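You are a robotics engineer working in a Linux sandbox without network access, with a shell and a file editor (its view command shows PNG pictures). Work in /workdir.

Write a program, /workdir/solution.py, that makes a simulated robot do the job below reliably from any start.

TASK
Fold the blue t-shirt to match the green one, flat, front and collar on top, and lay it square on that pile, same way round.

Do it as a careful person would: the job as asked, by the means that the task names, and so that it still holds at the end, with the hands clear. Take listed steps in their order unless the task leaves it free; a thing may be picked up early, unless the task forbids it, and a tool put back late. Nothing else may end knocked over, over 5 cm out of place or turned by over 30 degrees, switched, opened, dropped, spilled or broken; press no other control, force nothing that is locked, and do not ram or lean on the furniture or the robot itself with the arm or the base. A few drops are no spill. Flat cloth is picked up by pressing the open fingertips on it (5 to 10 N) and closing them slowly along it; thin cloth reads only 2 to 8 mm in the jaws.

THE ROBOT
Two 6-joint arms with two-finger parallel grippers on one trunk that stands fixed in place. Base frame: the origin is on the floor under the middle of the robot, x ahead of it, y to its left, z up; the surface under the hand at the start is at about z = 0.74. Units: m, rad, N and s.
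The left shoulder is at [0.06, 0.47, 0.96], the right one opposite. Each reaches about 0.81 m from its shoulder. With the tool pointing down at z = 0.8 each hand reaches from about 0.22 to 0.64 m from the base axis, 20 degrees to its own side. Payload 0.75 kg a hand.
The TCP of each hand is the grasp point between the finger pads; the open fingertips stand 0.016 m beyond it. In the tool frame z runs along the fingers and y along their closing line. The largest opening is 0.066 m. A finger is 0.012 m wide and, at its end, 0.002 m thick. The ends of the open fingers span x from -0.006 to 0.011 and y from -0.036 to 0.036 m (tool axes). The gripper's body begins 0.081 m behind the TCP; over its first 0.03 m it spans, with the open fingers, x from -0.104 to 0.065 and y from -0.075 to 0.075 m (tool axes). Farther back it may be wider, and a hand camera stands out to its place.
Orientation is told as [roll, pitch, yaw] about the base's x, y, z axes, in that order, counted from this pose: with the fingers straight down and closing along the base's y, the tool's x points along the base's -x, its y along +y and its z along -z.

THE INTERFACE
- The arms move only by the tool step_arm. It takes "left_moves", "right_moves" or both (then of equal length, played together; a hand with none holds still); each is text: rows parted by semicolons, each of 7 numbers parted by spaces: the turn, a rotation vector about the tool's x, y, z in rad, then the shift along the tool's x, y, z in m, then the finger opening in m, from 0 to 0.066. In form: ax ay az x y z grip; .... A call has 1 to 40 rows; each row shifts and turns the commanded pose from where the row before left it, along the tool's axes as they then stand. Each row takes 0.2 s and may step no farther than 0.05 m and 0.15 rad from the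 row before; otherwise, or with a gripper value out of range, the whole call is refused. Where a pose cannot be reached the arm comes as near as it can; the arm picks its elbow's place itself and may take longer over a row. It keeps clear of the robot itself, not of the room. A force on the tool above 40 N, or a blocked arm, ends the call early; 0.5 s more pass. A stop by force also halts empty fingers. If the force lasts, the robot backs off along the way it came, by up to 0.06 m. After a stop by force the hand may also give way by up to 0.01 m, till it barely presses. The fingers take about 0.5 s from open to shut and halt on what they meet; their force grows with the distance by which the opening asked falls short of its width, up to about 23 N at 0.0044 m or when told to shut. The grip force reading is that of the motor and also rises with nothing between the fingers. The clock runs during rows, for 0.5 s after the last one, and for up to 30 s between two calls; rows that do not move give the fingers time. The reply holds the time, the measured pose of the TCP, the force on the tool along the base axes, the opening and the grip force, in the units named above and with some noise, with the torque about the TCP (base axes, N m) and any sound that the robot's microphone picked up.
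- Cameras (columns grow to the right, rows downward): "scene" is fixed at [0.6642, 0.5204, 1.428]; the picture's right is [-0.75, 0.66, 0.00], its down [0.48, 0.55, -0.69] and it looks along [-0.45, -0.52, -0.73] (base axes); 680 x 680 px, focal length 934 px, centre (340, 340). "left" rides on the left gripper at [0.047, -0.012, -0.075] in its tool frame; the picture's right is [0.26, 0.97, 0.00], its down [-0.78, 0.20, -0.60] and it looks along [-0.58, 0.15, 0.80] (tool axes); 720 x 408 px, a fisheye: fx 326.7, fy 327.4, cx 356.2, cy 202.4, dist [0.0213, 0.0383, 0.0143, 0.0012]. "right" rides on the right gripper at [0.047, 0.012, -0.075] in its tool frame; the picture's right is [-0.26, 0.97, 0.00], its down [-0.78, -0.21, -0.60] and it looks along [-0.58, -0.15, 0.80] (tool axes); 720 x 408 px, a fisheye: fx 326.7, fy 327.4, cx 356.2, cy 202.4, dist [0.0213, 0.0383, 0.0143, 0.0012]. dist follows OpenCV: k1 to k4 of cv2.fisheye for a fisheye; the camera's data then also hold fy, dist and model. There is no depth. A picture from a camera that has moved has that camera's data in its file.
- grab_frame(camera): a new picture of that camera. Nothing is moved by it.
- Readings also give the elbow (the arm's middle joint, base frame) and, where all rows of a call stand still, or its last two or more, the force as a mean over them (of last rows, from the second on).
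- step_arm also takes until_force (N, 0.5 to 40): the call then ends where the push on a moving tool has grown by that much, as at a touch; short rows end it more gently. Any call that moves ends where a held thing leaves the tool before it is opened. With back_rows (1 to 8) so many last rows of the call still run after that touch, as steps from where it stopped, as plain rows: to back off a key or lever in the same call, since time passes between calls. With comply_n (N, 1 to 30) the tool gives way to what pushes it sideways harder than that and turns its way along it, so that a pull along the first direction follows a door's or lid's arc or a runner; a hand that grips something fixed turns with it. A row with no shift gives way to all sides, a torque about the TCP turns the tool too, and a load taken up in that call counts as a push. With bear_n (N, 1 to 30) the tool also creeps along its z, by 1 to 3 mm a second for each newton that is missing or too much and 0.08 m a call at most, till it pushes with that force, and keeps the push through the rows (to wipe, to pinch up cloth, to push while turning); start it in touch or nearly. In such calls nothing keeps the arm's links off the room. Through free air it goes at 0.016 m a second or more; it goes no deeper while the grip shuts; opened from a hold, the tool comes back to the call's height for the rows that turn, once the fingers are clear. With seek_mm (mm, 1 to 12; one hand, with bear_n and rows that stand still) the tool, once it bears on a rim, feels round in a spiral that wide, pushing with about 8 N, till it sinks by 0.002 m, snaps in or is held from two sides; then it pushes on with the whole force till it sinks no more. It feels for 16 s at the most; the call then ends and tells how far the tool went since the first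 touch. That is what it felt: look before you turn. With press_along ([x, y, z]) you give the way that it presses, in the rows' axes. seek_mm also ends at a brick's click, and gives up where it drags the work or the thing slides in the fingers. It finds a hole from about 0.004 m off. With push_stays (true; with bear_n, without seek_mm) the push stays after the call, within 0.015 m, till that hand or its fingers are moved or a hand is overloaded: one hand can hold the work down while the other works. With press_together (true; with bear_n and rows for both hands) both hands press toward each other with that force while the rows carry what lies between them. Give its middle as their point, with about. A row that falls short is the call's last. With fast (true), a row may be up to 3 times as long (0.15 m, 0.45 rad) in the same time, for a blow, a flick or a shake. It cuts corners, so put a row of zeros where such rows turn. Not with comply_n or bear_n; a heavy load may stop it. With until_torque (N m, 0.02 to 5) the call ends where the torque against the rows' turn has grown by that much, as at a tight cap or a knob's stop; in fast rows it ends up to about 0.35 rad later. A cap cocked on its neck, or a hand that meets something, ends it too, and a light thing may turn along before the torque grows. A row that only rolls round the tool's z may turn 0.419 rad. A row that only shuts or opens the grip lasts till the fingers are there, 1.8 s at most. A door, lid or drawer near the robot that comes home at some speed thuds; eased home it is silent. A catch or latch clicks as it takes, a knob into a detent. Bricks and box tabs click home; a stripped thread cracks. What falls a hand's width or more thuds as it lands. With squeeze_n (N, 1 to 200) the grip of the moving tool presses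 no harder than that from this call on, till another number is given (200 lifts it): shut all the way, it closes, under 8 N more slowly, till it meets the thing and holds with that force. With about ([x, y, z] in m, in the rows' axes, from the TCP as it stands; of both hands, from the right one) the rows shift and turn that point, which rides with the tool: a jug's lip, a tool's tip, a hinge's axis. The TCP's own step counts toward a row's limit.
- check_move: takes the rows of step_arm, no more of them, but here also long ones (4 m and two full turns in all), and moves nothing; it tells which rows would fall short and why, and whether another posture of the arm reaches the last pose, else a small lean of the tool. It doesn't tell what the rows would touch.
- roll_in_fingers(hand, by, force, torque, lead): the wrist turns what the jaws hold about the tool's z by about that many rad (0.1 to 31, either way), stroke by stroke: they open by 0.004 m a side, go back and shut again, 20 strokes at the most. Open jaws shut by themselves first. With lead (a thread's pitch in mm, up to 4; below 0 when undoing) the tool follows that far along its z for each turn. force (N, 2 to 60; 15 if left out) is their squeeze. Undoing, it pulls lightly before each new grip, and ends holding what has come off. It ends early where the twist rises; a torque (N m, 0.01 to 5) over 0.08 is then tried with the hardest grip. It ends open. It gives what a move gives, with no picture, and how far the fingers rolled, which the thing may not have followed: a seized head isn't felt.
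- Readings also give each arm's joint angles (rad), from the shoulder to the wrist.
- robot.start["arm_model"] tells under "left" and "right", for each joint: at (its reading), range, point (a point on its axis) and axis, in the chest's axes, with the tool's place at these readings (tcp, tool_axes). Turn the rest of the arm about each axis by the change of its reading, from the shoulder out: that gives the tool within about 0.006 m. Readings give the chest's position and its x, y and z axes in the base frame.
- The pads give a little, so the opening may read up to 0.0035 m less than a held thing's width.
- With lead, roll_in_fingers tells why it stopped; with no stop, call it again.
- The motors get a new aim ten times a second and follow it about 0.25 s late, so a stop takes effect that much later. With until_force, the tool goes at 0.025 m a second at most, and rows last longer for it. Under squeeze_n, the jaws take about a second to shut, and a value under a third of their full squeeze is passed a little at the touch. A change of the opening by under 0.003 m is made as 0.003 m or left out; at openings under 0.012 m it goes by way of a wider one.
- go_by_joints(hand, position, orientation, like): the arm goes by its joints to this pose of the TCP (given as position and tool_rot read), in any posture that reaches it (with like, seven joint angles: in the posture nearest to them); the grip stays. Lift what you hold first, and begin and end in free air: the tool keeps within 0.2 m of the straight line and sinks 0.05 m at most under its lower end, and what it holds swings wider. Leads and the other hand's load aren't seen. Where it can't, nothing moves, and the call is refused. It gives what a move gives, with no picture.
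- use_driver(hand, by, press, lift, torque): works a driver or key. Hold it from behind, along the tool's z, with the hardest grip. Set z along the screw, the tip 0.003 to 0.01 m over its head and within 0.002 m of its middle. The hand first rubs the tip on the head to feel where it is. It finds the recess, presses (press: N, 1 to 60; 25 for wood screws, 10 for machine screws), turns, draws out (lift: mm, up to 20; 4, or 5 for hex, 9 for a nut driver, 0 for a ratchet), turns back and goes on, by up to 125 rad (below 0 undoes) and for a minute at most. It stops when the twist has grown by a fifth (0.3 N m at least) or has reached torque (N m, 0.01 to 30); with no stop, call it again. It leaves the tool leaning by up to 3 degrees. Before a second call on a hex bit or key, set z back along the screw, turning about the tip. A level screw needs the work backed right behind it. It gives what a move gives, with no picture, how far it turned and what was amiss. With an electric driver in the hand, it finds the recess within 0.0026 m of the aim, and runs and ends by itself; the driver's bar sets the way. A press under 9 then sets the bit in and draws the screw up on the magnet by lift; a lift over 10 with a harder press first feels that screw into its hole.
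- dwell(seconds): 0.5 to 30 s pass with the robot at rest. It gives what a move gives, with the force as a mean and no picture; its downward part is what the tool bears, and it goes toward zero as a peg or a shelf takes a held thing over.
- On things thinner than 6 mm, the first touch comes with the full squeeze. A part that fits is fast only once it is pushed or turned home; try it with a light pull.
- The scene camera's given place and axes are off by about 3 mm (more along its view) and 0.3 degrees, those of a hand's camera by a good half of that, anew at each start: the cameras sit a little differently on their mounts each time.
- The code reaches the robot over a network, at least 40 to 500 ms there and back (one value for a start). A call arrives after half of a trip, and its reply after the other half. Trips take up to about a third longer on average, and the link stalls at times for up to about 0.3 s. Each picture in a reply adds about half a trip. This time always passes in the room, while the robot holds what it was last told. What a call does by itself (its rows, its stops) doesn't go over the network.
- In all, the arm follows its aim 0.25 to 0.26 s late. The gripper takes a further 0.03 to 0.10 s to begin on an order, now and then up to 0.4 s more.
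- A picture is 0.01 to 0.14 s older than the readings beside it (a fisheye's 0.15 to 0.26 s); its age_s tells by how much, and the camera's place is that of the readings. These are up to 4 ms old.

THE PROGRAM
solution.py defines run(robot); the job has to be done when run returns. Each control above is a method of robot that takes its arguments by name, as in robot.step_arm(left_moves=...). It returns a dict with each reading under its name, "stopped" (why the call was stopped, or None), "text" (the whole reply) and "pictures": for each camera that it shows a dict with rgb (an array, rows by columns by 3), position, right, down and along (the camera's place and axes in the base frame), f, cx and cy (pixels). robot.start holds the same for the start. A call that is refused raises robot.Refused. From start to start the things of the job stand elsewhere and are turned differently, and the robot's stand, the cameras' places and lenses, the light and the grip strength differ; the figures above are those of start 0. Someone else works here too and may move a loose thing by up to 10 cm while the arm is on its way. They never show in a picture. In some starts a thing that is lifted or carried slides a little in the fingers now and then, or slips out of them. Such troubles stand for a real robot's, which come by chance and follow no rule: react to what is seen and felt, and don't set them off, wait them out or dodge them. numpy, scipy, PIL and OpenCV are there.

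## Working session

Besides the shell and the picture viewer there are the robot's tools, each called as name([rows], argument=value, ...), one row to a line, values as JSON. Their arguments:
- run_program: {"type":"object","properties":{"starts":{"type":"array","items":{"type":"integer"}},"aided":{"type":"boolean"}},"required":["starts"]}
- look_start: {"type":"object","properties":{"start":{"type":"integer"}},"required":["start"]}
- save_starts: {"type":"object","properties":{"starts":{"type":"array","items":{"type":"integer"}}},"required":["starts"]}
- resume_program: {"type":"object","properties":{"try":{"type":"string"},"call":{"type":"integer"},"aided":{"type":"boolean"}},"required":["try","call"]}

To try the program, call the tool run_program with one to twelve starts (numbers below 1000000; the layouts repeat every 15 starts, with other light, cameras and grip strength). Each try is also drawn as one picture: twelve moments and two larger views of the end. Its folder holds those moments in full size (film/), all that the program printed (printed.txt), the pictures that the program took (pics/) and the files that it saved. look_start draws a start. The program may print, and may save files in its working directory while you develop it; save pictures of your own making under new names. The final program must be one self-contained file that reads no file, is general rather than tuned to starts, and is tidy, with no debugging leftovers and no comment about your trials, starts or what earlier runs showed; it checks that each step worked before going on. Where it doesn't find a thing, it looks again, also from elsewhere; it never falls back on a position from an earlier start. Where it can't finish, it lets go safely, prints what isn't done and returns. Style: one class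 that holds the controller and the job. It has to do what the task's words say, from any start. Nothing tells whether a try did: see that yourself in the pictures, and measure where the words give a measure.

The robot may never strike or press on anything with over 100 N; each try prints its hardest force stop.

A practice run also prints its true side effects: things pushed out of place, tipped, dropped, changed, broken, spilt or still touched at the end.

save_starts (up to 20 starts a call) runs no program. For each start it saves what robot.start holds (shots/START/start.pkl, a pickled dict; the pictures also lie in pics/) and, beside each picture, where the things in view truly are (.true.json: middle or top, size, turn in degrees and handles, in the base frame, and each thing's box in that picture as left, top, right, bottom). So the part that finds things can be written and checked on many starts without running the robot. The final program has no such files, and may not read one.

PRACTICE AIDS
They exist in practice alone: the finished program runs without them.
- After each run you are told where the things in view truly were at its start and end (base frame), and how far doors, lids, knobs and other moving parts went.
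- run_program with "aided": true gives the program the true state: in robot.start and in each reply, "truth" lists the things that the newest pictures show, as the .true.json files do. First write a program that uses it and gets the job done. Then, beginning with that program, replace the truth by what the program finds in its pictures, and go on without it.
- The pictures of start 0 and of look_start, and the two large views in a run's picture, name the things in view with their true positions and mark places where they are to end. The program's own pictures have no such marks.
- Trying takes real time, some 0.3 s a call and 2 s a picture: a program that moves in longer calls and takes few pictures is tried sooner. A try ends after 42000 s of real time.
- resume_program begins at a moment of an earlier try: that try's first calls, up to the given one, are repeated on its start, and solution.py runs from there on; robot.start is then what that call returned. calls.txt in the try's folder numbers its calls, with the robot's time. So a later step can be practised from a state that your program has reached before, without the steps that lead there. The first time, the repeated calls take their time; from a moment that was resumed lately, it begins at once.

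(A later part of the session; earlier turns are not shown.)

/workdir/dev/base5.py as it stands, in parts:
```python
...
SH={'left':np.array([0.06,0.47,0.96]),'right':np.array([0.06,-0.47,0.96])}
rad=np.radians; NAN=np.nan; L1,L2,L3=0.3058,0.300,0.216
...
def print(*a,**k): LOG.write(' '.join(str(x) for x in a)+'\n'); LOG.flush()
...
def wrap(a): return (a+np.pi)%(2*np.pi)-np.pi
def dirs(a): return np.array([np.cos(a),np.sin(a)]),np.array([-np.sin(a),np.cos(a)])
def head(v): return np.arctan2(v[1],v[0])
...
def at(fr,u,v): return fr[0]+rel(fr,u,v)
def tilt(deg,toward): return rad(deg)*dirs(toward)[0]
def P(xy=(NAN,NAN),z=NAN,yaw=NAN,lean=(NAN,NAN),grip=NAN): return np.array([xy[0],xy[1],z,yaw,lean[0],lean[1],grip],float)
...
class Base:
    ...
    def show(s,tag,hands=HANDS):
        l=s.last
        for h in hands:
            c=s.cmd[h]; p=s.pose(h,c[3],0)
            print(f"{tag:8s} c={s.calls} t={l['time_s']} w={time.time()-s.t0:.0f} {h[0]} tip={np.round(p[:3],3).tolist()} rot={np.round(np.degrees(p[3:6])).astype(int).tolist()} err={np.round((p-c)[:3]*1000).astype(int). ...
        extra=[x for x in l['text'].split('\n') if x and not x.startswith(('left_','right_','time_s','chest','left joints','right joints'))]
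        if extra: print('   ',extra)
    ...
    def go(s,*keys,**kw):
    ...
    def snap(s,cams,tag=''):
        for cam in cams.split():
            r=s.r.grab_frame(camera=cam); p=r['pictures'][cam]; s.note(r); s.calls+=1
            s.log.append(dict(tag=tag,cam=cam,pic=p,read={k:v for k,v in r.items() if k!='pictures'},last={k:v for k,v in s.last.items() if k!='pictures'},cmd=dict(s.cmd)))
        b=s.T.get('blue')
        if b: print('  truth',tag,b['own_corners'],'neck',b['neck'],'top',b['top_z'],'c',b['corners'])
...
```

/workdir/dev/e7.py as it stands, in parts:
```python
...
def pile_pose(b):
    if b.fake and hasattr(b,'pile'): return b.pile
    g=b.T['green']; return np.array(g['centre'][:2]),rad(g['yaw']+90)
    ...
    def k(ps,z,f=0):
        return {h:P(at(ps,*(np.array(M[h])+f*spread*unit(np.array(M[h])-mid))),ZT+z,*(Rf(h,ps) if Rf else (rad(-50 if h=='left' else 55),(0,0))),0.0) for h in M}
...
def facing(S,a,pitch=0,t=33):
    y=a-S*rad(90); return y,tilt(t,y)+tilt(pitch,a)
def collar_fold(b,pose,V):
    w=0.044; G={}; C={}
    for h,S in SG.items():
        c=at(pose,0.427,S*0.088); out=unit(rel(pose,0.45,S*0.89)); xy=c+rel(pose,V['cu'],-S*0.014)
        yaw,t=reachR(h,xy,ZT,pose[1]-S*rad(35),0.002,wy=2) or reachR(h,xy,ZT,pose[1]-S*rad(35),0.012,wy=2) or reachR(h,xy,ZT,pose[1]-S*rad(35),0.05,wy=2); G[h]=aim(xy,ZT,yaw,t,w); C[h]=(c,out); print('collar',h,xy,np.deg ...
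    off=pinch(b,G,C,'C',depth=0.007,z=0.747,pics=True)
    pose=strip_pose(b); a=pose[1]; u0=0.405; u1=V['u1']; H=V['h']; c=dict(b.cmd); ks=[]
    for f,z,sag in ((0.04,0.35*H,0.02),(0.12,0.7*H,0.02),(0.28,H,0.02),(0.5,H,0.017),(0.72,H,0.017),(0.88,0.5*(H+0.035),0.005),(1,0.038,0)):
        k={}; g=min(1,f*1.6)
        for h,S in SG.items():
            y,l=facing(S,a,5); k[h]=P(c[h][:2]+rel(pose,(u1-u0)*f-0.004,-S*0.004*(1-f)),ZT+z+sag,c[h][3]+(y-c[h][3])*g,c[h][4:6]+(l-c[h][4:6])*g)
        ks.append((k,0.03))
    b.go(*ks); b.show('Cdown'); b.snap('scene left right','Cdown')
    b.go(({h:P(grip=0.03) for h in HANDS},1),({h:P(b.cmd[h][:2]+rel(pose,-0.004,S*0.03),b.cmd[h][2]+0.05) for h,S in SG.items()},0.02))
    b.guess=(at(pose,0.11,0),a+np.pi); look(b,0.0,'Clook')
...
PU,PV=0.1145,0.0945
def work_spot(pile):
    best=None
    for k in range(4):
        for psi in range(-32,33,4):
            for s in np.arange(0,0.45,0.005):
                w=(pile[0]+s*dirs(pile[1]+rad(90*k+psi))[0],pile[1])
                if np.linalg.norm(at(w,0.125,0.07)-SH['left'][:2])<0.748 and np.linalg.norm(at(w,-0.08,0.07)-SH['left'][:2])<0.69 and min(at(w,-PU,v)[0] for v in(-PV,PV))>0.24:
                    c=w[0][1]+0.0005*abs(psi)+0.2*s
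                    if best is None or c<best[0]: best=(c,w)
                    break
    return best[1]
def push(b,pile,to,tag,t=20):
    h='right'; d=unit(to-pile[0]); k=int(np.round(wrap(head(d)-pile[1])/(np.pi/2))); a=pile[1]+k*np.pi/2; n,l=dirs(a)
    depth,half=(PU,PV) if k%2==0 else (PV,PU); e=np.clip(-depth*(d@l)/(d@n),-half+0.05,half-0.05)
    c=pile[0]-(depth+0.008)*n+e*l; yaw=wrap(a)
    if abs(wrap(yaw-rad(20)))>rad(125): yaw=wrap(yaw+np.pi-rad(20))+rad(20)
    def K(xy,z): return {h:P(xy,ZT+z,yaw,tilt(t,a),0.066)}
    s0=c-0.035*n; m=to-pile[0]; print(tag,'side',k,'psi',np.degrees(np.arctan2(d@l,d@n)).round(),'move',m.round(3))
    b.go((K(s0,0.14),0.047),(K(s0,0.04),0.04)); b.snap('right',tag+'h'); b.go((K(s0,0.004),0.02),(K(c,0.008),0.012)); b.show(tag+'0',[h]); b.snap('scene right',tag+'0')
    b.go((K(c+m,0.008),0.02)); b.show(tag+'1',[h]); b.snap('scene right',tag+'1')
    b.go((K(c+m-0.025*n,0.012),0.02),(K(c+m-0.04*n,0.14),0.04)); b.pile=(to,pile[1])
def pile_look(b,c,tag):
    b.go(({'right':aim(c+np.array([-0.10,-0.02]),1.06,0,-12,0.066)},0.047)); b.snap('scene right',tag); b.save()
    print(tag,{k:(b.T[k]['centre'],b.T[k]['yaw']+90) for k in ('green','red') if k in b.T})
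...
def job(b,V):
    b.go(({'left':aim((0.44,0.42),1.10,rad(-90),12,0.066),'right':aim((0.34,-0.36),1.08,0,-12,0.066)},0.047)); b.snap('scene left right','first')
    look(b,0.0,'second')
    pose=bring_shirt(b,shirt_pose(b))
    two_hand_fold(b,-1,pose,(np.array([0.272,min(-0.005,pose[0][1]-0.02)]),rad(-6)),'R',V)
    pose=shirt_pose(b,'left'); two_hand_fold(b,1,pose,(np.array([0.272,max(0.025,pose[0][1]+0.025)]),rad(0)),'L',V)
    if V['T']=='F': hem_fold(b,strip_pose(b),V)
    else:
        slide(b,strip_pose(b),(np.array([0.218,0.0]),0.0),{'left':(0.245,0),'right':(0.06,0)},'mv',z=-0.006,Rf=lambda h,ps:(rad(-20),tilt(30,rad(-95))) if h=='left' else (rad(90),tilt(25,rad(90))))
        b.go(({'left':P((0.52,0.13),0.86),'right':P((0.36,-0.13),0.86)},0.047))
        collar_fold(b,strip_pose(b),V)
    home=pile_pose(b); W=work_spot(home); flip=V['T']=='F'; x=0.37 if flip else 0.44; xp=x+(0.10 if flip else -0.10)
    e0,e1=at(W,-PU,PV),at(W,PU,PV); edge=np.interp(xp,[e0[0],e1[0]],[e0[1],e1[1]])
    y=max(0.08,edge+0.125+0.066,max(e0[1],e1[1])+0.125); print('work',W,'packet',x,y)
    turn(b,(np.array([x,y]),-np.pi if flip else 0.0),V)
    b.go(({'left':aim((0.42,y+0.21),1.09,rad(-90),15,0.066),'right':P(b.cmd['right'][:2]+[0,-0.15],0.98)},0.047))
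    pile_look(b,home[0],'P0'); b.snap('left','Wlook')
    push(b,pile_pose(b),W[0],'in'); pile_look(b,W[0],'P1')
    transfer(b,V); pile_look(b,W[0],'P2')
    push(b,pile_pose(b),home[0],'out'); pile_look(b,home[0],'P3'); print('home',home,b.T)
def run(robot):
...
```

```bash
cd /workdir/dev; python3 - <<'EOF'
s=open('e7.py').read()
a=s.index('def work_spot'); b=s.index('def pile_look')
s=s[:a]+'''def work_spot(pile):
    best=None
    for yaw in rad(np.arange(-10,21,2.5)):
        for psi in range(-30,31,3):
            for s in np.arange(0.02,0.45,0.005):
                w=(pile[0]+s*dirs((pile[1]+yaw)/2+rad(90+psi))[0],yaw)
                if np.linalg.norm(at(w,0.125,0.07)-SH['left'][:2])<0.745 and np.linalg.norm(at(w,-0.08,0.07)-SH['left'][:2])<0.685 and w[0][0]>0.395:
                    e=abs(0.0064*(yaw-pile[1])/s+PV*np.sin(rad(psi)))/np.cos(rad(psi))
                    c=max(at(w,u,PV)[1] for u in(-PU,PU))+0.0003*abs(psi)+0.1*s+0.03*abs(yaw-pile[1])+2*max(0,e-0.07)
                    if best is None or c<best[0]: best=(c,w)
                    break
    return best[1]
def push(b,pile,to,tag,t=20):
    h='right'; m=to[0]-pile[0]; s=np.linalg.norm(m); da=to[1]-pile[1]; psi=wrap(head(m)-pile[1]-da/2); k=1 if psi>0 else -1; psi=psi-k*np.pi/2
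    e=np.clip(-(0.0064*da/s+PV*np.sin(psi))/np.cos(psi),-PU+0.047,PU-0.047)
    def K(f,gap,z):
        a=pile[1]+k*np.pi/2+da*f; c=pile[0]+s*f*np.sinc(f*da/2/np.pi)/np.sinc(da/2/np.pi)*dirs(head(m)-da*(1-f)/2)[0]
        return {h:P(at((c,a),-PV-0.008-gap,e),ZT+z,a,tilt(t,a),0.066)}
    print(tag,'side',k,'psi',np.degrees([psi,da]).round(),'move',m.round(3),'e',e)
    b.go((K(0,0.035,0.14),0.047),(K(0,0.035,0.06),0.04)); b.snap('right',tag+'h'); b.go((K(0,0.035,0.004),0.02),(K(0,0,0.008),0.012)); b.show(tag+'0',[h]); b.snap('scene right',tag+'0')
    b.go(*[(K(f,0,0.008),0.02) for f in np.linspace(0,1,int(s/0.019)+2)[1:]]); b.show(tag+'1',[h]); b.snap('scene right',tag+'1')
    b.go((K(1,0.025,0.012),0.02),(K(1,0.04,0.14),0.04)); b.pile=to
'''+s[b:]
s=s.replace("push(b,pile_pose(b),W[0],'in')","push(b,pile_pose(b),W,'in')").replace("push(b,pile_pose(b),home[0],'out')","push(b,pile_pose(b),home,'out')")
s=s.replace("y,l=facing(S,a,5); k[h]","y,l=facing(S,a,-8,23); k[h]")
s=s.replace("(np.array([0.218,0.0]),0.0)","(np.array([0.222,0.0]),0.0)")
open('e7.py','w').write(s)
EOF
cat base5.py e7.py > ../solution.py; time python3 fake.py 12 3 5 7 1 10 0 6 8 9 14 13 2 4 11 2>&1 | grep -v "hands 0.03" | head -90; grep -h "work\|side" log.txt
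```

```text
12 time 166
!! 3 t=138.8 hands 0.04 [ 0.433 -0.116  0.937] [ 0.478 -0.259  0.939]
3 time 167
!! 5 t=94.8 hands 0.029 [0.447 0.095 0.845] [0.373 0.003 0.845]
!! 5 t=151.7 hands 0.04 [ 0.345 -0.152  0.89 ] [ 0.378 -0.298  0.892]
5 time 179
!! 7 t=94.4 hands 0.029 [0.447 0.096 0.845] [0.373 0.004 0.845]
7 time 178
1 time 175
!! 10 t=95.8 hands 0.029 [0.447 0.096 0.845] [0.373 0.003 0.845]
10 time 176
!! 0 t=90.0 hands 0.028 [0.447 0.078 0.845] [ 0.373 -0.014  0.845]
!! 0 t=144.1 hands 0.04 [ 0.397 -0.124  0.901] [ 0.436 -0.27   0.903]
0 time 171
!! 6 t=90.2 hands 0.028 [0.447 0.078 0.845] [ 0.373 -0.014  0.845]
!! 6 t=145.5 hands 0.04 [ 0.353 -0.147  0.905] [ 0.386 -0.294  0.907]
6 time 173
!! 8 t=90.8 hands 0.028 [0.447 0.078 0.845] [ 0.373 -0.014  0.845]
8 time 172
!! 9 t=90.0 hands 0.028 [0.447 0.078 0.845] [ 0.373 -0.014  0.845]
9 time 171
!! 14 t=100.0 hands 0.029 [0.447 0.078 0.845] [ 0.373 -0.014  0.845]
!! 14 t=155.0 hands 0.04 [ 0.353 -0.14   0.919] [ 0.379 -0.289  0.921]
14 time 183
!! 13 t=90.6 hands 0.028 [0.447 0.078 0.845] [ 0.373 -0.014  0.845]
!! 13 t=125.5 hands 0.04 [0.333 0.106 0.896] [ 0.337 -0.024  0.896]
!! 13 t=148.6 hands 0.025 [ 0.299 -0.17   0.818] [ 0.329 -0.301  0.819]
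13 time 171
!! 2 t=84.1 hands 0.029 [0.447 0.095 0.845] [0.373 0.002 0.845]
2 time 167
4 time 165
11 time 168
work (array([ 0.43072481, -0.20046004]), np.float64(0.2617993877991494)) packet 0.37 0.09889731501714515
in side 1 psi [30. 17.] move [-0.083  0.113] e -0.0675
out side -1 psi [ 30. -17.] move [ 0.083 -0.113] e -0.03889758688058764
work (array([ 0.45209477, -0.19016058]), np.float64(0.30543261909900765)) packet 0.37 0.10557092038176563
in side 1 psi [ 6. 40.] move [-0.005  0.075] e -0.0675
out side -1 psi [  6. -40.] move [ 0.005 -0.075] e 0.049220928940569515
work (array([ 0.39850937, -0.21853877]), np.float64(0.2181661564992912)) packet 0.37 0.08510473932675526
in side 1 psi [-12. -18.] move [-0.041  0.241] e 0.028709599158354082
out side -1 psi [-12.  18.] move [ 0.041 -0.241] e 0.011463590997280136
work (array([ 0.39966978, -0.21581469]), np.float64(0.2181661564992912)) packet 0.37 0.08757156027658819
in side 1 psi [18. 25.] move [-0.067  0.204] e -0.044088686711933125
out side -1 psi [ 18. -25.] move [ 0.067 -0.204] e -0.017321135876086163
work (array([ 0.48994646, -0.16569398]), np.float64(0.3490658503988659)) packet 0.37 0.1186108999068147
in side 1 psi [24. 42.] move [-0.082  0.193] e -0.06652851994144317
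out side -1 psi [ 24. -42.] move [ 0.082 -0.193] e -0.01761970158187025
work (array([ 0.39637882, -0.21348222]), np.float64(0.17453292519943295)) packet 0.37 0.08645699965405053
in side 1 psi [24.  9.] move [-0.025  0.044] e -0.06408307902346454
out side -1 psi [24. -9.] move [ 0.025 -0.044] e -0.02006514249984881
work (array([ 0.44323498, -0.19184969]), np.float64(0.2617993877991494)) packet 0.44 0.08
in side 1 psi [30.  8.] move [-0.056  0.064] e -0.06669901579120281
out side -1 psi [30. -8.] move [ 0.056 -0.064] e -0.04242018508563636
work (array([ 0.40188185, -0.21480945]), np.float64(0.2181661564992912)) packet 0.44 0.08
in side 1 psi [12. -2.] move [-0.066  0.14 ] e -0.018981467266274893
out side -1 psi [12.  2.] move [ 0.066 -0.14 ] e -0.021191722889359325
work (array([ 0.39749129, -0.22002737]), np.float64(0.2181661564992912)) packet 0.44 0.08
in side 1 psi [-6. 10.] move [-0.003  0.115] e -0.000322621115522533
out side -1 psi [ -6. -10.] move [ 0.003 -0.115] e 0.020187321580735475
work (array([ 0.39538325, -0.21942668]), np.float64(0.2181661564992912)) packet 0.44 0.08
in side 1 psi [18. 10.] move [-0.046  0.095] e -0.04133129080464471
out side -1 psi [ 18. -10.] move [ 0.046 -0.095] e -0.020078531783374553
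work (array([ 0.39720756, -0.2110013 ]), np.float64(0.17453292519943295)) packet 0.44 0.08
in side 1 psi [18. 25.] move [-0.059  0.212] e -0.04405144058368287
out side -1 psi [ 18. -25.] move [ 0.059 -0.212] e -0.01735838200433642
work (array([ 0.39591913, -0.21904606]), np.float64(0.2181661564992912)) packet 0.44 0.08
in side 1 psi [-12.   6.] move [0.002 0.04 ] e 0.0015296572423371632
out side -1 psi [-12.  -6.] move [-0.002 -0.04 ] e 0.038643532913296925
work (array([ 0.39728993, -0.21950872]), np.float64(0.2181661564992912)) packet 0.37 0.08440513293763607
in side 1 psi [-6.  4.] move [-0.014  0.184] e 0.007200330838703301
out side -1 psi [-6. -4.] move [ 0.014 -0.184] e 0.012664369626509516
work (array([ 0.39539664, -0.20121649]), np.float64(0.08726646259971647)) packet 0.37 0.09117143170970832
in side 1 psi [-6. 14.] move [0.017 0.124] e -0.002647081287765107
out side -1 psi [ -6. -14.] move [-0.017 -0.124] e 0.02251178175297803
work (array([ 0.43150489, -0.20356299]), np.float64(0.2617993877991494)) packet 0.37 0.09558533794097118
in side 1 psi [15. 34.] move [-0.022  0.097] e -0.0646392948467449
out side -1 psi [ 15. -34.] move [ 0.022 -0.097] e 0.013996897477262767
real	0m31.136s
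user	0m31.099s
sys	0m0.183s
```

```bash
cd /workdir/dev; sed -i 's/for yaw in rad(np.arange(-10,21,2.5)):/for yaw in np.clip(rad(np.arange(-10,16,2.5)),pile[1]-rad(27),pile[1]+rad(27)):/' e7.py; cat base5.py e7.py > ../solution.py; time python3 fake.py 12 3 5 7 1 10 0 6 8 9 14 13 2>&1 | grep -v "hands 0.0[234]" | head -90; grep -h "work\|in side" log.txt
```

```text
12 time 166
3 time 168
5 time 179
7 time 178
1 time 169
10 time 176
0 time 171
6 time 173
8 time 172
9 time 171
14 time 183
13 time 171
work (array([ 0.43072481, -0.20046004]), np.float64(0.2617993877991494)) packet 0.37 0.09889731501714515
in side 1 psi [30. 17.] move [-0.083  0.113] e -0.0675
work (array([ 0.43535604, -0.1673704 ]), np.float64(0.08726646259971647)) packet 0.37 0.12152152924142783
in side 1 psi [21. 27.] move [-0.022  0.098] e -0.0675
work (array([ 0.39850937, -0.21853877]), np.float64(0.2181661564992912)) packet 0.37 0.08510473932675526
in side 1 psi [-12. -18.] move [-0.041  0.241] e 0.028709599158354082
work (array([ 0.39966978, -0.21581469]), np.float64(0.2181661564992912)) packet 0.37 0.08757156027658819
in side 1 psi [18. 25.] move [-0.067  0.204] e -0.044088686711933125
work (array([ 0.47854219, -0.12174352]), np.float64(0.08726646259971647)) packet 0.37 0.16337010994283213
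in side 1 psi [30. 27.] move [-0.093  0.237] e -0.0675
work (array([ 0.39637882, -0.21348222]), np.float64(0.17453292519943295)) packet 0.37 0.08645699965405053
in side 1 psi [24.  9.] move [-0.025  0.044] e -0.06408307902346454
work (array([ 0.44323498, -0.19184969]), np.float64(0.2617993877991494)) packet 0.44 0.08
in side 1 psi [30.  8.] move [-0.056  0.064] e -0.06669901579120281
work (array([ 0.40188185, -0.21480945]), np.float64(0.2181661564992912)) packet 0.44 0.08
in side 1 psi [12. -2.] move [-0.066  0.14 ] e -0.018981467266274893
work (array([ 0.39749129, -0.22002737]), np.float64(0.2181661564992912)) packet 0.44 0.08
in side 1 psi [-6. 10.] move [-0.003  0.115] e -0.000322621115522533
work (array([ 0.39538325, -0.21942668]), np.float64(0.2181661564992912)) packet 0.44 0.08
in side 1 psi [18. 10.] move [-0.046  0.095] e -0.04133129080464471
work (array([ 0.39635678, -0.22164786]), np.float64(0.20943951023931956)) packet 0.44 0.08
in side 1 psi [18. 27.] move [-0.06   0.201] e -0.045805555861754214
work (array([ 0.39591913, -0.21904606]), np.float64(0.2181661564992912)) packet 0.44 0.08
in side 1 psi [-12.   6.] move [0.002 0.04 ] e 0.0015296572423371632
real	0m28.344s
user	0m28.347s
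sys	0m0.152s
```

run_program(starts=[12,3,5,7,1,10,0,6,8,9,14,13], aided=true)

```text
start 12: the program ran to its end; ended at 171 s after 154 calls; force stops 0; side effects: none; picture: runs/010_start12/film.png
truly, at the start (base frame, m): blue t-shirt middle [0.502, 0.112, 0.742], its own corners (two of the hem, then the upper outer ends) [[0.288, -0.075, 0.742], [0.256, 0.256, 0.742], [0.591, 0.374, 0.742], [0.641, -0.128, 0.743]], the middle of its top edge [0.704, 0.132, 0.742], 100% lying open; folded green t-shirt middle [0.514, -0.313, 0.771], turned -92.0 degrees; folded red t-shirt middle [0.513, -0.324, 0.75], turned -95.0 degrees
truly, at the end (base frame, m): blue t-shirt middle [0.527, -0.27, 0.801], its own corners (two of the hem, then the upper outer ends) [[0.489, -0.191, 0.742], [0.55, -0.291, 0.794], [0.547, -0.261, 0.784], [0.588, -0.254, 0.787]], the middle of its top edge [0.612, -0.255, 0.773], 21% lying open; folded green t-shirt middle [0.493, -0.301, 0.771], turned -102.0 degrees; folded red t-shirt middle [0.494, -0.303, 0.75], turned -102.0 degrees

start 3: the program crashed; ended at 39 s after 39 calls; force stops 0; side effects: none; picture: runs/010_start3/film.png
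truly, at the start (base frame, m): blue t-shirt middle [0.435, 0.184, 0.742], its own corners (two of the hem, then the upper outer ends) [[0.193, 0.033, 0.742], [0.215, 0.365, 0.742], [0.566, 0.428, 0.743], [0.533, -0.076, 0.743]], the middle of its top edge [0.637, 0.17, 0.742], 100% lying open; folded green t-shirt middle [0.457, -0.265, 0.771], turned -112.0 degrees; folded red t-shirt middle [0.451, -0.268, 0.75], turned -115.0 degrees
truly, at the end (base frame, m): blue t-shirt middle [0.407, 0.086, 0.743], its own corners (two of the hem, then the upper outer ends) [[0.29, -0.073, 0.755], [0.157, 0.11, 0.711], [0.399, 0.36, 0.742], [0.605, -0.094, 0.742]], the middle of its top edge [0.587, 0.172, 0.742], 98% lying open; folded green t-shirt middle [0.457, -0.265, 0.771], turned -112.0 degrees; folded red t-shirt middle [0.451, -0.268, 0.75], turned -115.0 degrees
Traceback (most recent call last):
  File "solution.py", line 314, in run
    try: job(b,V)
         ~~~^^^^^
  File "solution.py", line 296, in job
    pose=shirt_pose(b,'left'); two_hand_fold(b,1,pose,(np.array([0.272,max(0.025,pose[0][1]+0.025)]),rad(0)),'L',V)
                               ~~~~~~~~~~~~~^^^^^^^^^^^^^^^^^^^^^^^^^^^^^^^^^^^^^^^^^^^^^^^^^^^^^^^^^^^^^^^^^^^^^^^
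  File "solution.py", line 184, in two_hand_fold
    G[other],C[other],I[other]=hem_grasp(other,side,pose,V['hD']) or hem_grasp(other,side,pose,V['hD'],0.06)
    ^^^^^^^^^^^^^^^^^^^^^^^^^^
TypeError: cannot unpack non-iterable NoneType object

start 5: the program ran to its end; ended at 219 s after 192 calls; force stops 2, the hardest at 54 N; side effects: tee pile was pushed out of place; picture: runs/010_start5/film.png
truly, at the start (base frame, m): blue t-shirt middle [0.427, -0.062, 0.742], its own corners (two of the hem, then the upper outer ends) [[0.185, -0.212, 0.742], [0.207, 0.12, 0.742], [0.559, 0.182, 0.743], [0.524, -0.321, 0.743]], the middle of its top edge [0.629, -0.075, 0.742], 100% lying open; folded green t-shirt middle [0.44, -0.46, 0.771], turned -59.0 degrees
truly, at the end (base frame, m): blue t-shirt middle [0.458, -0.422, 0.794], its own corners (two of the hem, then the upper outer ends) [[0.451, -0.334, 0.787], [0.577, -0.481, 0.781], [0.517, -0.352, 0.783], [0.546, -0.428, 0.799]], the middle of its top edge [0.557, -0.332, 0.776], 32% lying open; folded green t-shirt middle [0.471, -0.417, 0.771], turned -54.0 degrees; folded red t-shirt middle [0.471, -0.421, 0.75], turned -56.0 degrees

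start 7: the program ran to its end; ended at 171 s after 165 calls; force stops 0; side effects: none; picture: runs/010_start7/film.png
truly, at the start (base frame, m): blue t-shirt middle [0.43, 0.061, 0.742], its own corners (two of the hem, then the upper outer ends) [[0.186, -0.086, 0.742], [0.213, 0.246, 0.742], [0.565, 0.303, 0.743], [0.524, -0.2, 0.743]], the middle of its top edge [0.632, 0.045, 0.742], 100% lying open; folded green t-shirt middle [0.467, -0.42, 0.771], turned -102.0 degrees; folded red t-shirt middle [0.463, -0.431, 0.75], turned -105.0 degrees
truly, at the end (base frame, m): blue t-shirt middle [0.443, -0.404, 0.795], its own corners (two of the hem, then the upper outer ends) [[0.541, -0.336, 0.789], [0.449, -0.528, 0.745], [0.511, -0.418, 0.783], [0.469, -0.442, 0.8]], the middle of its top edge [0.574, -0.428, 0.782], 33% lying open; folded red t-shirt middle [0.456, -0.411, 0.75], turned -104.0 degrees

start 1: the program ran to its end; ended at 213 s after 186 calls; force stops 0; side effects: none; picture: runs/010_start1/film.png
truly, at the start (base frame, m): blue t-shirt middle [0.526, 0.11, 0.742], its own corners (two of the hem, then the upper outer ends) [[0.332, -0.099, 0.742], [0.266, 0.227, 0.742], [0.588, 0.38, 0.743], [0.689, -0.114, 0.743]], the middle of its top edge [0.725, 0.151, 0.742], 100% lying open; folded green t-shirt middle [0.572, -0.359, 0.771], turned -112.0 degrees; folded red t-shirt middle [0.566, -0.362, 0.75], turned -114.0 degrees
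truly, at the end (base frame, m): blue t-shirt middle [0.365, 0.172, 0.753], its own corners (two of the hem, then the upper outer ends) [[0.223, 0.219, 0.74], [0.323, 0.068, 0.755], [0.315, 0.179, 0.755], [0.368, 0.138, 0.76]], the middle of its top edge [0.275, 0.129, 0.742], 27% lying open; folded green t-shirt middle [0.557, -0.336, 0.771], turned -112.0 degrees; folded red t-shirt middle [0.554, -0.333, 0.75], turned -112.0 degrees

start 10: the program ran to its end; ended at 160 s after 165 calls; force stops 0; side effects: none; picture: runs/010_start10/film.png
truly, at the start (base frame, m): blue t-shirt middle [0.453, 0.169, 0.742], its own corners (two of the hem, then the upper outer ends) [[0.184, 0.075, 0.742], [0.278, 0.395, 0.742], [0.635, 0.379, 0.743], [0.491, -0.105, 0.743]], the middle of its top edge [0.647, 0.112, 0.742], 100% lying open; folded green t-shirt middle [0.421, -0.257, 0.771], turned -89.0 degrees; folded red t-shirt middle [0.42, -0.266, 0.75], turned -92.0 degrees
truly, at the end (base frame, m): blue t-shirt middle [0.402, -0.267, 0.785], its own corners (two of the hem, then the upper outer ends) [[0.456, -0.173, 0.787], [0.449, -0.343, 0.765], [0.521, -0.35, 0.742], [0.428, -0.288, 0.79]], the middle of its top edge [0.531, -0.211, 0.776], 37% lying open; folded green t-shirt middle [0.409, -0.248, 0.771], turned -91.0 degrees; folded red t-shirt middle [0.408, -0.249, 0.75], turned -90.0 degrees

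start 0: the program ran to its end; ended at 184 s after 199 calls; force stops 0; side effects: tee pile was pushed out of place; picture: runs/010_start0/film.png
truly, at the start (base frame, m): blue t-shirt middle [0.522, 0.172, 0.742], its own corners (two of the hem, then the upper outer ends) [[0.268, 0.043, 0.742], [0.319, 0.372, 0.742], [0.675, 0.403, 0.743], [0.596, -0.095, 0.743]], the middle of its top edge [0.722, 0.141, 0.742], 100% lying open; folded green t-shirt middle [0.499, -0.256, 0.771], turned -83.0 degrees; folded red t-shirt middle [0.501, -0.26, 0.75], turned -85.0 degrees
truly, at the end (base frame, m): blue t-shirt middle [0.315, 0.06, 0.756], its own corners (two of the hem, then the upper outer ends) [[0.25, -0.095, 0.762], [0.171, 0.012, 0.765], [0.344, 0.078, 0.749], [0.323, 0.109, 0.771]], the middle of its top edge [0.262, 0.015, 0.752], 31% lying open; folded green t-shirt middle [0.503, -0.27, 0.771], turned -86.0 degrees; folded red t-shirt middle [0.447, -0.236, 0.75], turned -68.0 degrees

start 6: the program ran to its end; ended at 259 s after 158 calls; force stops 0; side effects: none; picture: runs/010_start6/film.png
truly, at the start (base frame, m): blue t-shirt middle [0.441, 0.127, 0.742], its own corners (two of the hem, then the upper outer ends) [[0.216, -0.048, 0.742], [0.203, 0.284, 0.742], [0.546, 0.384, 0.743], [0.566, -0.12, 0.743]], the middle of its top edge [0.644, 0.135, 0.742], 100% lying open; folded green t-shirt middle [0.468, -0.355, 0.771], turned -76.0 degrees; folded red t-shirt middle [0.47, -0.357, 0.75], turned -79.0 degrees
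truly, at the end (base frame, m): blue t-shirt middle [0.468, -0.341, 0.793], its own corners (two of the hem, then the upper outer ends) [[0.557, -0.28, 0.791], [0.582, -0.373, 0.793], [0.524, -0.337, 0.787], [0.542, -0.292, 0.789]], the middle of its top edge [0.567, -0.337, 0.789], 30% lying open; folded green t-shirt middle [0.467, -0.338, 0.771], turned -73.0 degrees; folded red t-shirt middle [0.466, -0.337, 0.75], turned -73.0 degrees

start 8: the program ran to its end; ended at 172 s after 158 calls; force stops 0; side effects: tee pile was pushed out of place; picture: runs/010_start8/film.png
truly, at the start (base frame, m): blue t-shirt middle [0.516, 0.193, 0.742], its own corners (two of the hem, then the upper outer ends) [[0.298, 0.01, 0.742], [0.273, 0.342, 0.742], [0.612, 0.453, 0.743], [0.65, -0.05, 0.743]], the middle of its top edge [0.718, 0.209, 0.742], 100% lying open; folded green t-shirt middle [0.4, -0.335, 0.771], turned -88.0 degrees; folded red t-shirt middle [0.4, -0.342, 0.75], turned -90.0 degrees
truly, at the end (base frame, m): blue t-shirt middle [0.422, -0.307, 0.795], its own corners (two of the hem, then the upper outer ends) [[0.504, -0.244, 0.779], [0.485, -0.307, 0.782], [0.519, -0.368, 0.765], [0.462, -0.304, 0.791]], the middle of its top edge [0.491, -0.244, 0.79], 28% lying open; folded green t-shirt middle [0.405, -0.303, 0.77], turned -83.0 degrees; folded red t-shirt middle [0.392, -0.401, 0.75], turned -96.0 degrees

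start 9: the program ran to its end; ended at 167 s after 179 calls; force stops 1, the hardest at 40 N; side effects: none; picture: runs/010_start9/film.png
truly, at the start (base frame, m): blue t-shirt middle [0.513, 0.174, 0.742], its own corners (two of the hem, then the upper outer ends) [[0.281, 0.008, 0.742], [0.282, 0.341, 0.742], [0.628, 0.426, 0.743], [0.627, -0.079, 0.743]], the middle of its top edge [0.716, 0.174, 0.742], 100% lying open; folded green t-shirt middle [0.441, -0.314, 0.771], turned -87.0 degrees
truly, at the end (base frame, m): blue t-shirt middle [0.369, -0.1, 0.752], its own corners (two of the hem, then the upper outer ends) [[0.29, -0.204, 0.753], [0.274, 0.007, 0.748], [0.362, -0.066, 0.745], [0.325, -0.084, 0.745]], the middle of its top edge [0.266, -0.128, 0.747], 29% lying open; folded green t-shirt middle [0.432, -0.293, 0.771], turned -88.0 degrees; folded red t-shirt middle [0.436, -0.295, 0.75], turned -89.0 degrees

start 14: the program ran to its end; ended at 193 s after 169 calls; force stops 0; side effects: none; picture: runs/010_start14/film.png
truly, at the start (base frame, m): blue t-shirt middle [0.435, 0.058, 0.742], its own corners (two of the hem, then the upper outer ends) [[0.206, -0.112, 0.742], [0.201, 0.221, 0.742], [0.545, 0.312, 0.743], [0.554, -0.193, 0.743]], the middle of its top edge [0.638, 0.061, 0.742], 100% lying open; folded green t-shirt middle [0.456, -0.423, 0.771], turned -105.0 degrees
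truly, at the end (base frame, m): blue t-shirt middle [0.457, -0.427, 0.786], its own corners (two of the hem, then the upper outer ends) [[0.434, -0.303, 0.786], [0.57, -0.375, 0.761], [0.559, -0.446, 0.741], [0.469, -0.355, 0.789]], the middle of its top edge [0.494, -0.334, 0.786], 36% lying open; folded green t-shirt middle [0.447, -0.41, 0.771], turned -105.0 degrees; folded red t-shirt middle [0.443, -0.41, 0.75], turned -107.0 degrees

start 13: the program ran to its end; ended at 226 s after 173 calls; force stops 0; side effects: none; picture: runs/010_start13/film.png
truly, at the start (base frame, m): blue t-shirt middle [0.467, 0.211, 0.742], its own corners (two of the hem, then the upper outer ends) [[0.217, 0.075, 0.742], [0.258, 0.405, 0.742], [0.612, 0.447, 0.743], [0.55, -0.053, 0.743]], the middle of its top edge [0.668, 0.186, 0.742], 100% lying open; folded green t-shirt middle [0.394, -0.259, 0.771], turned -84.0 degrees; folded red t-shirt middle [0.396, -0.264, 0.75], turned -87.0 degrees
truly, at the end (base frame, m): blue t-shirt middle [0.431, -0.239, 0.794], its own corners (two of the hem, then the upper outer ends) [[0.496, -0.196, 0.794], [0.467, -0.138, 0.741], [0.556, -0.266, 0.741], [0.473, -0.27, 0.794]], the middle of its top edge [0.516, -0.237, 0.802], 25% lying open; folded green t-shirt middle [0.388, -0.25, 0.771], turned -86.0 degrees; folded red t-shirt middle [0.395, -0.247, 0.75], turned -83.0 degrees
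```

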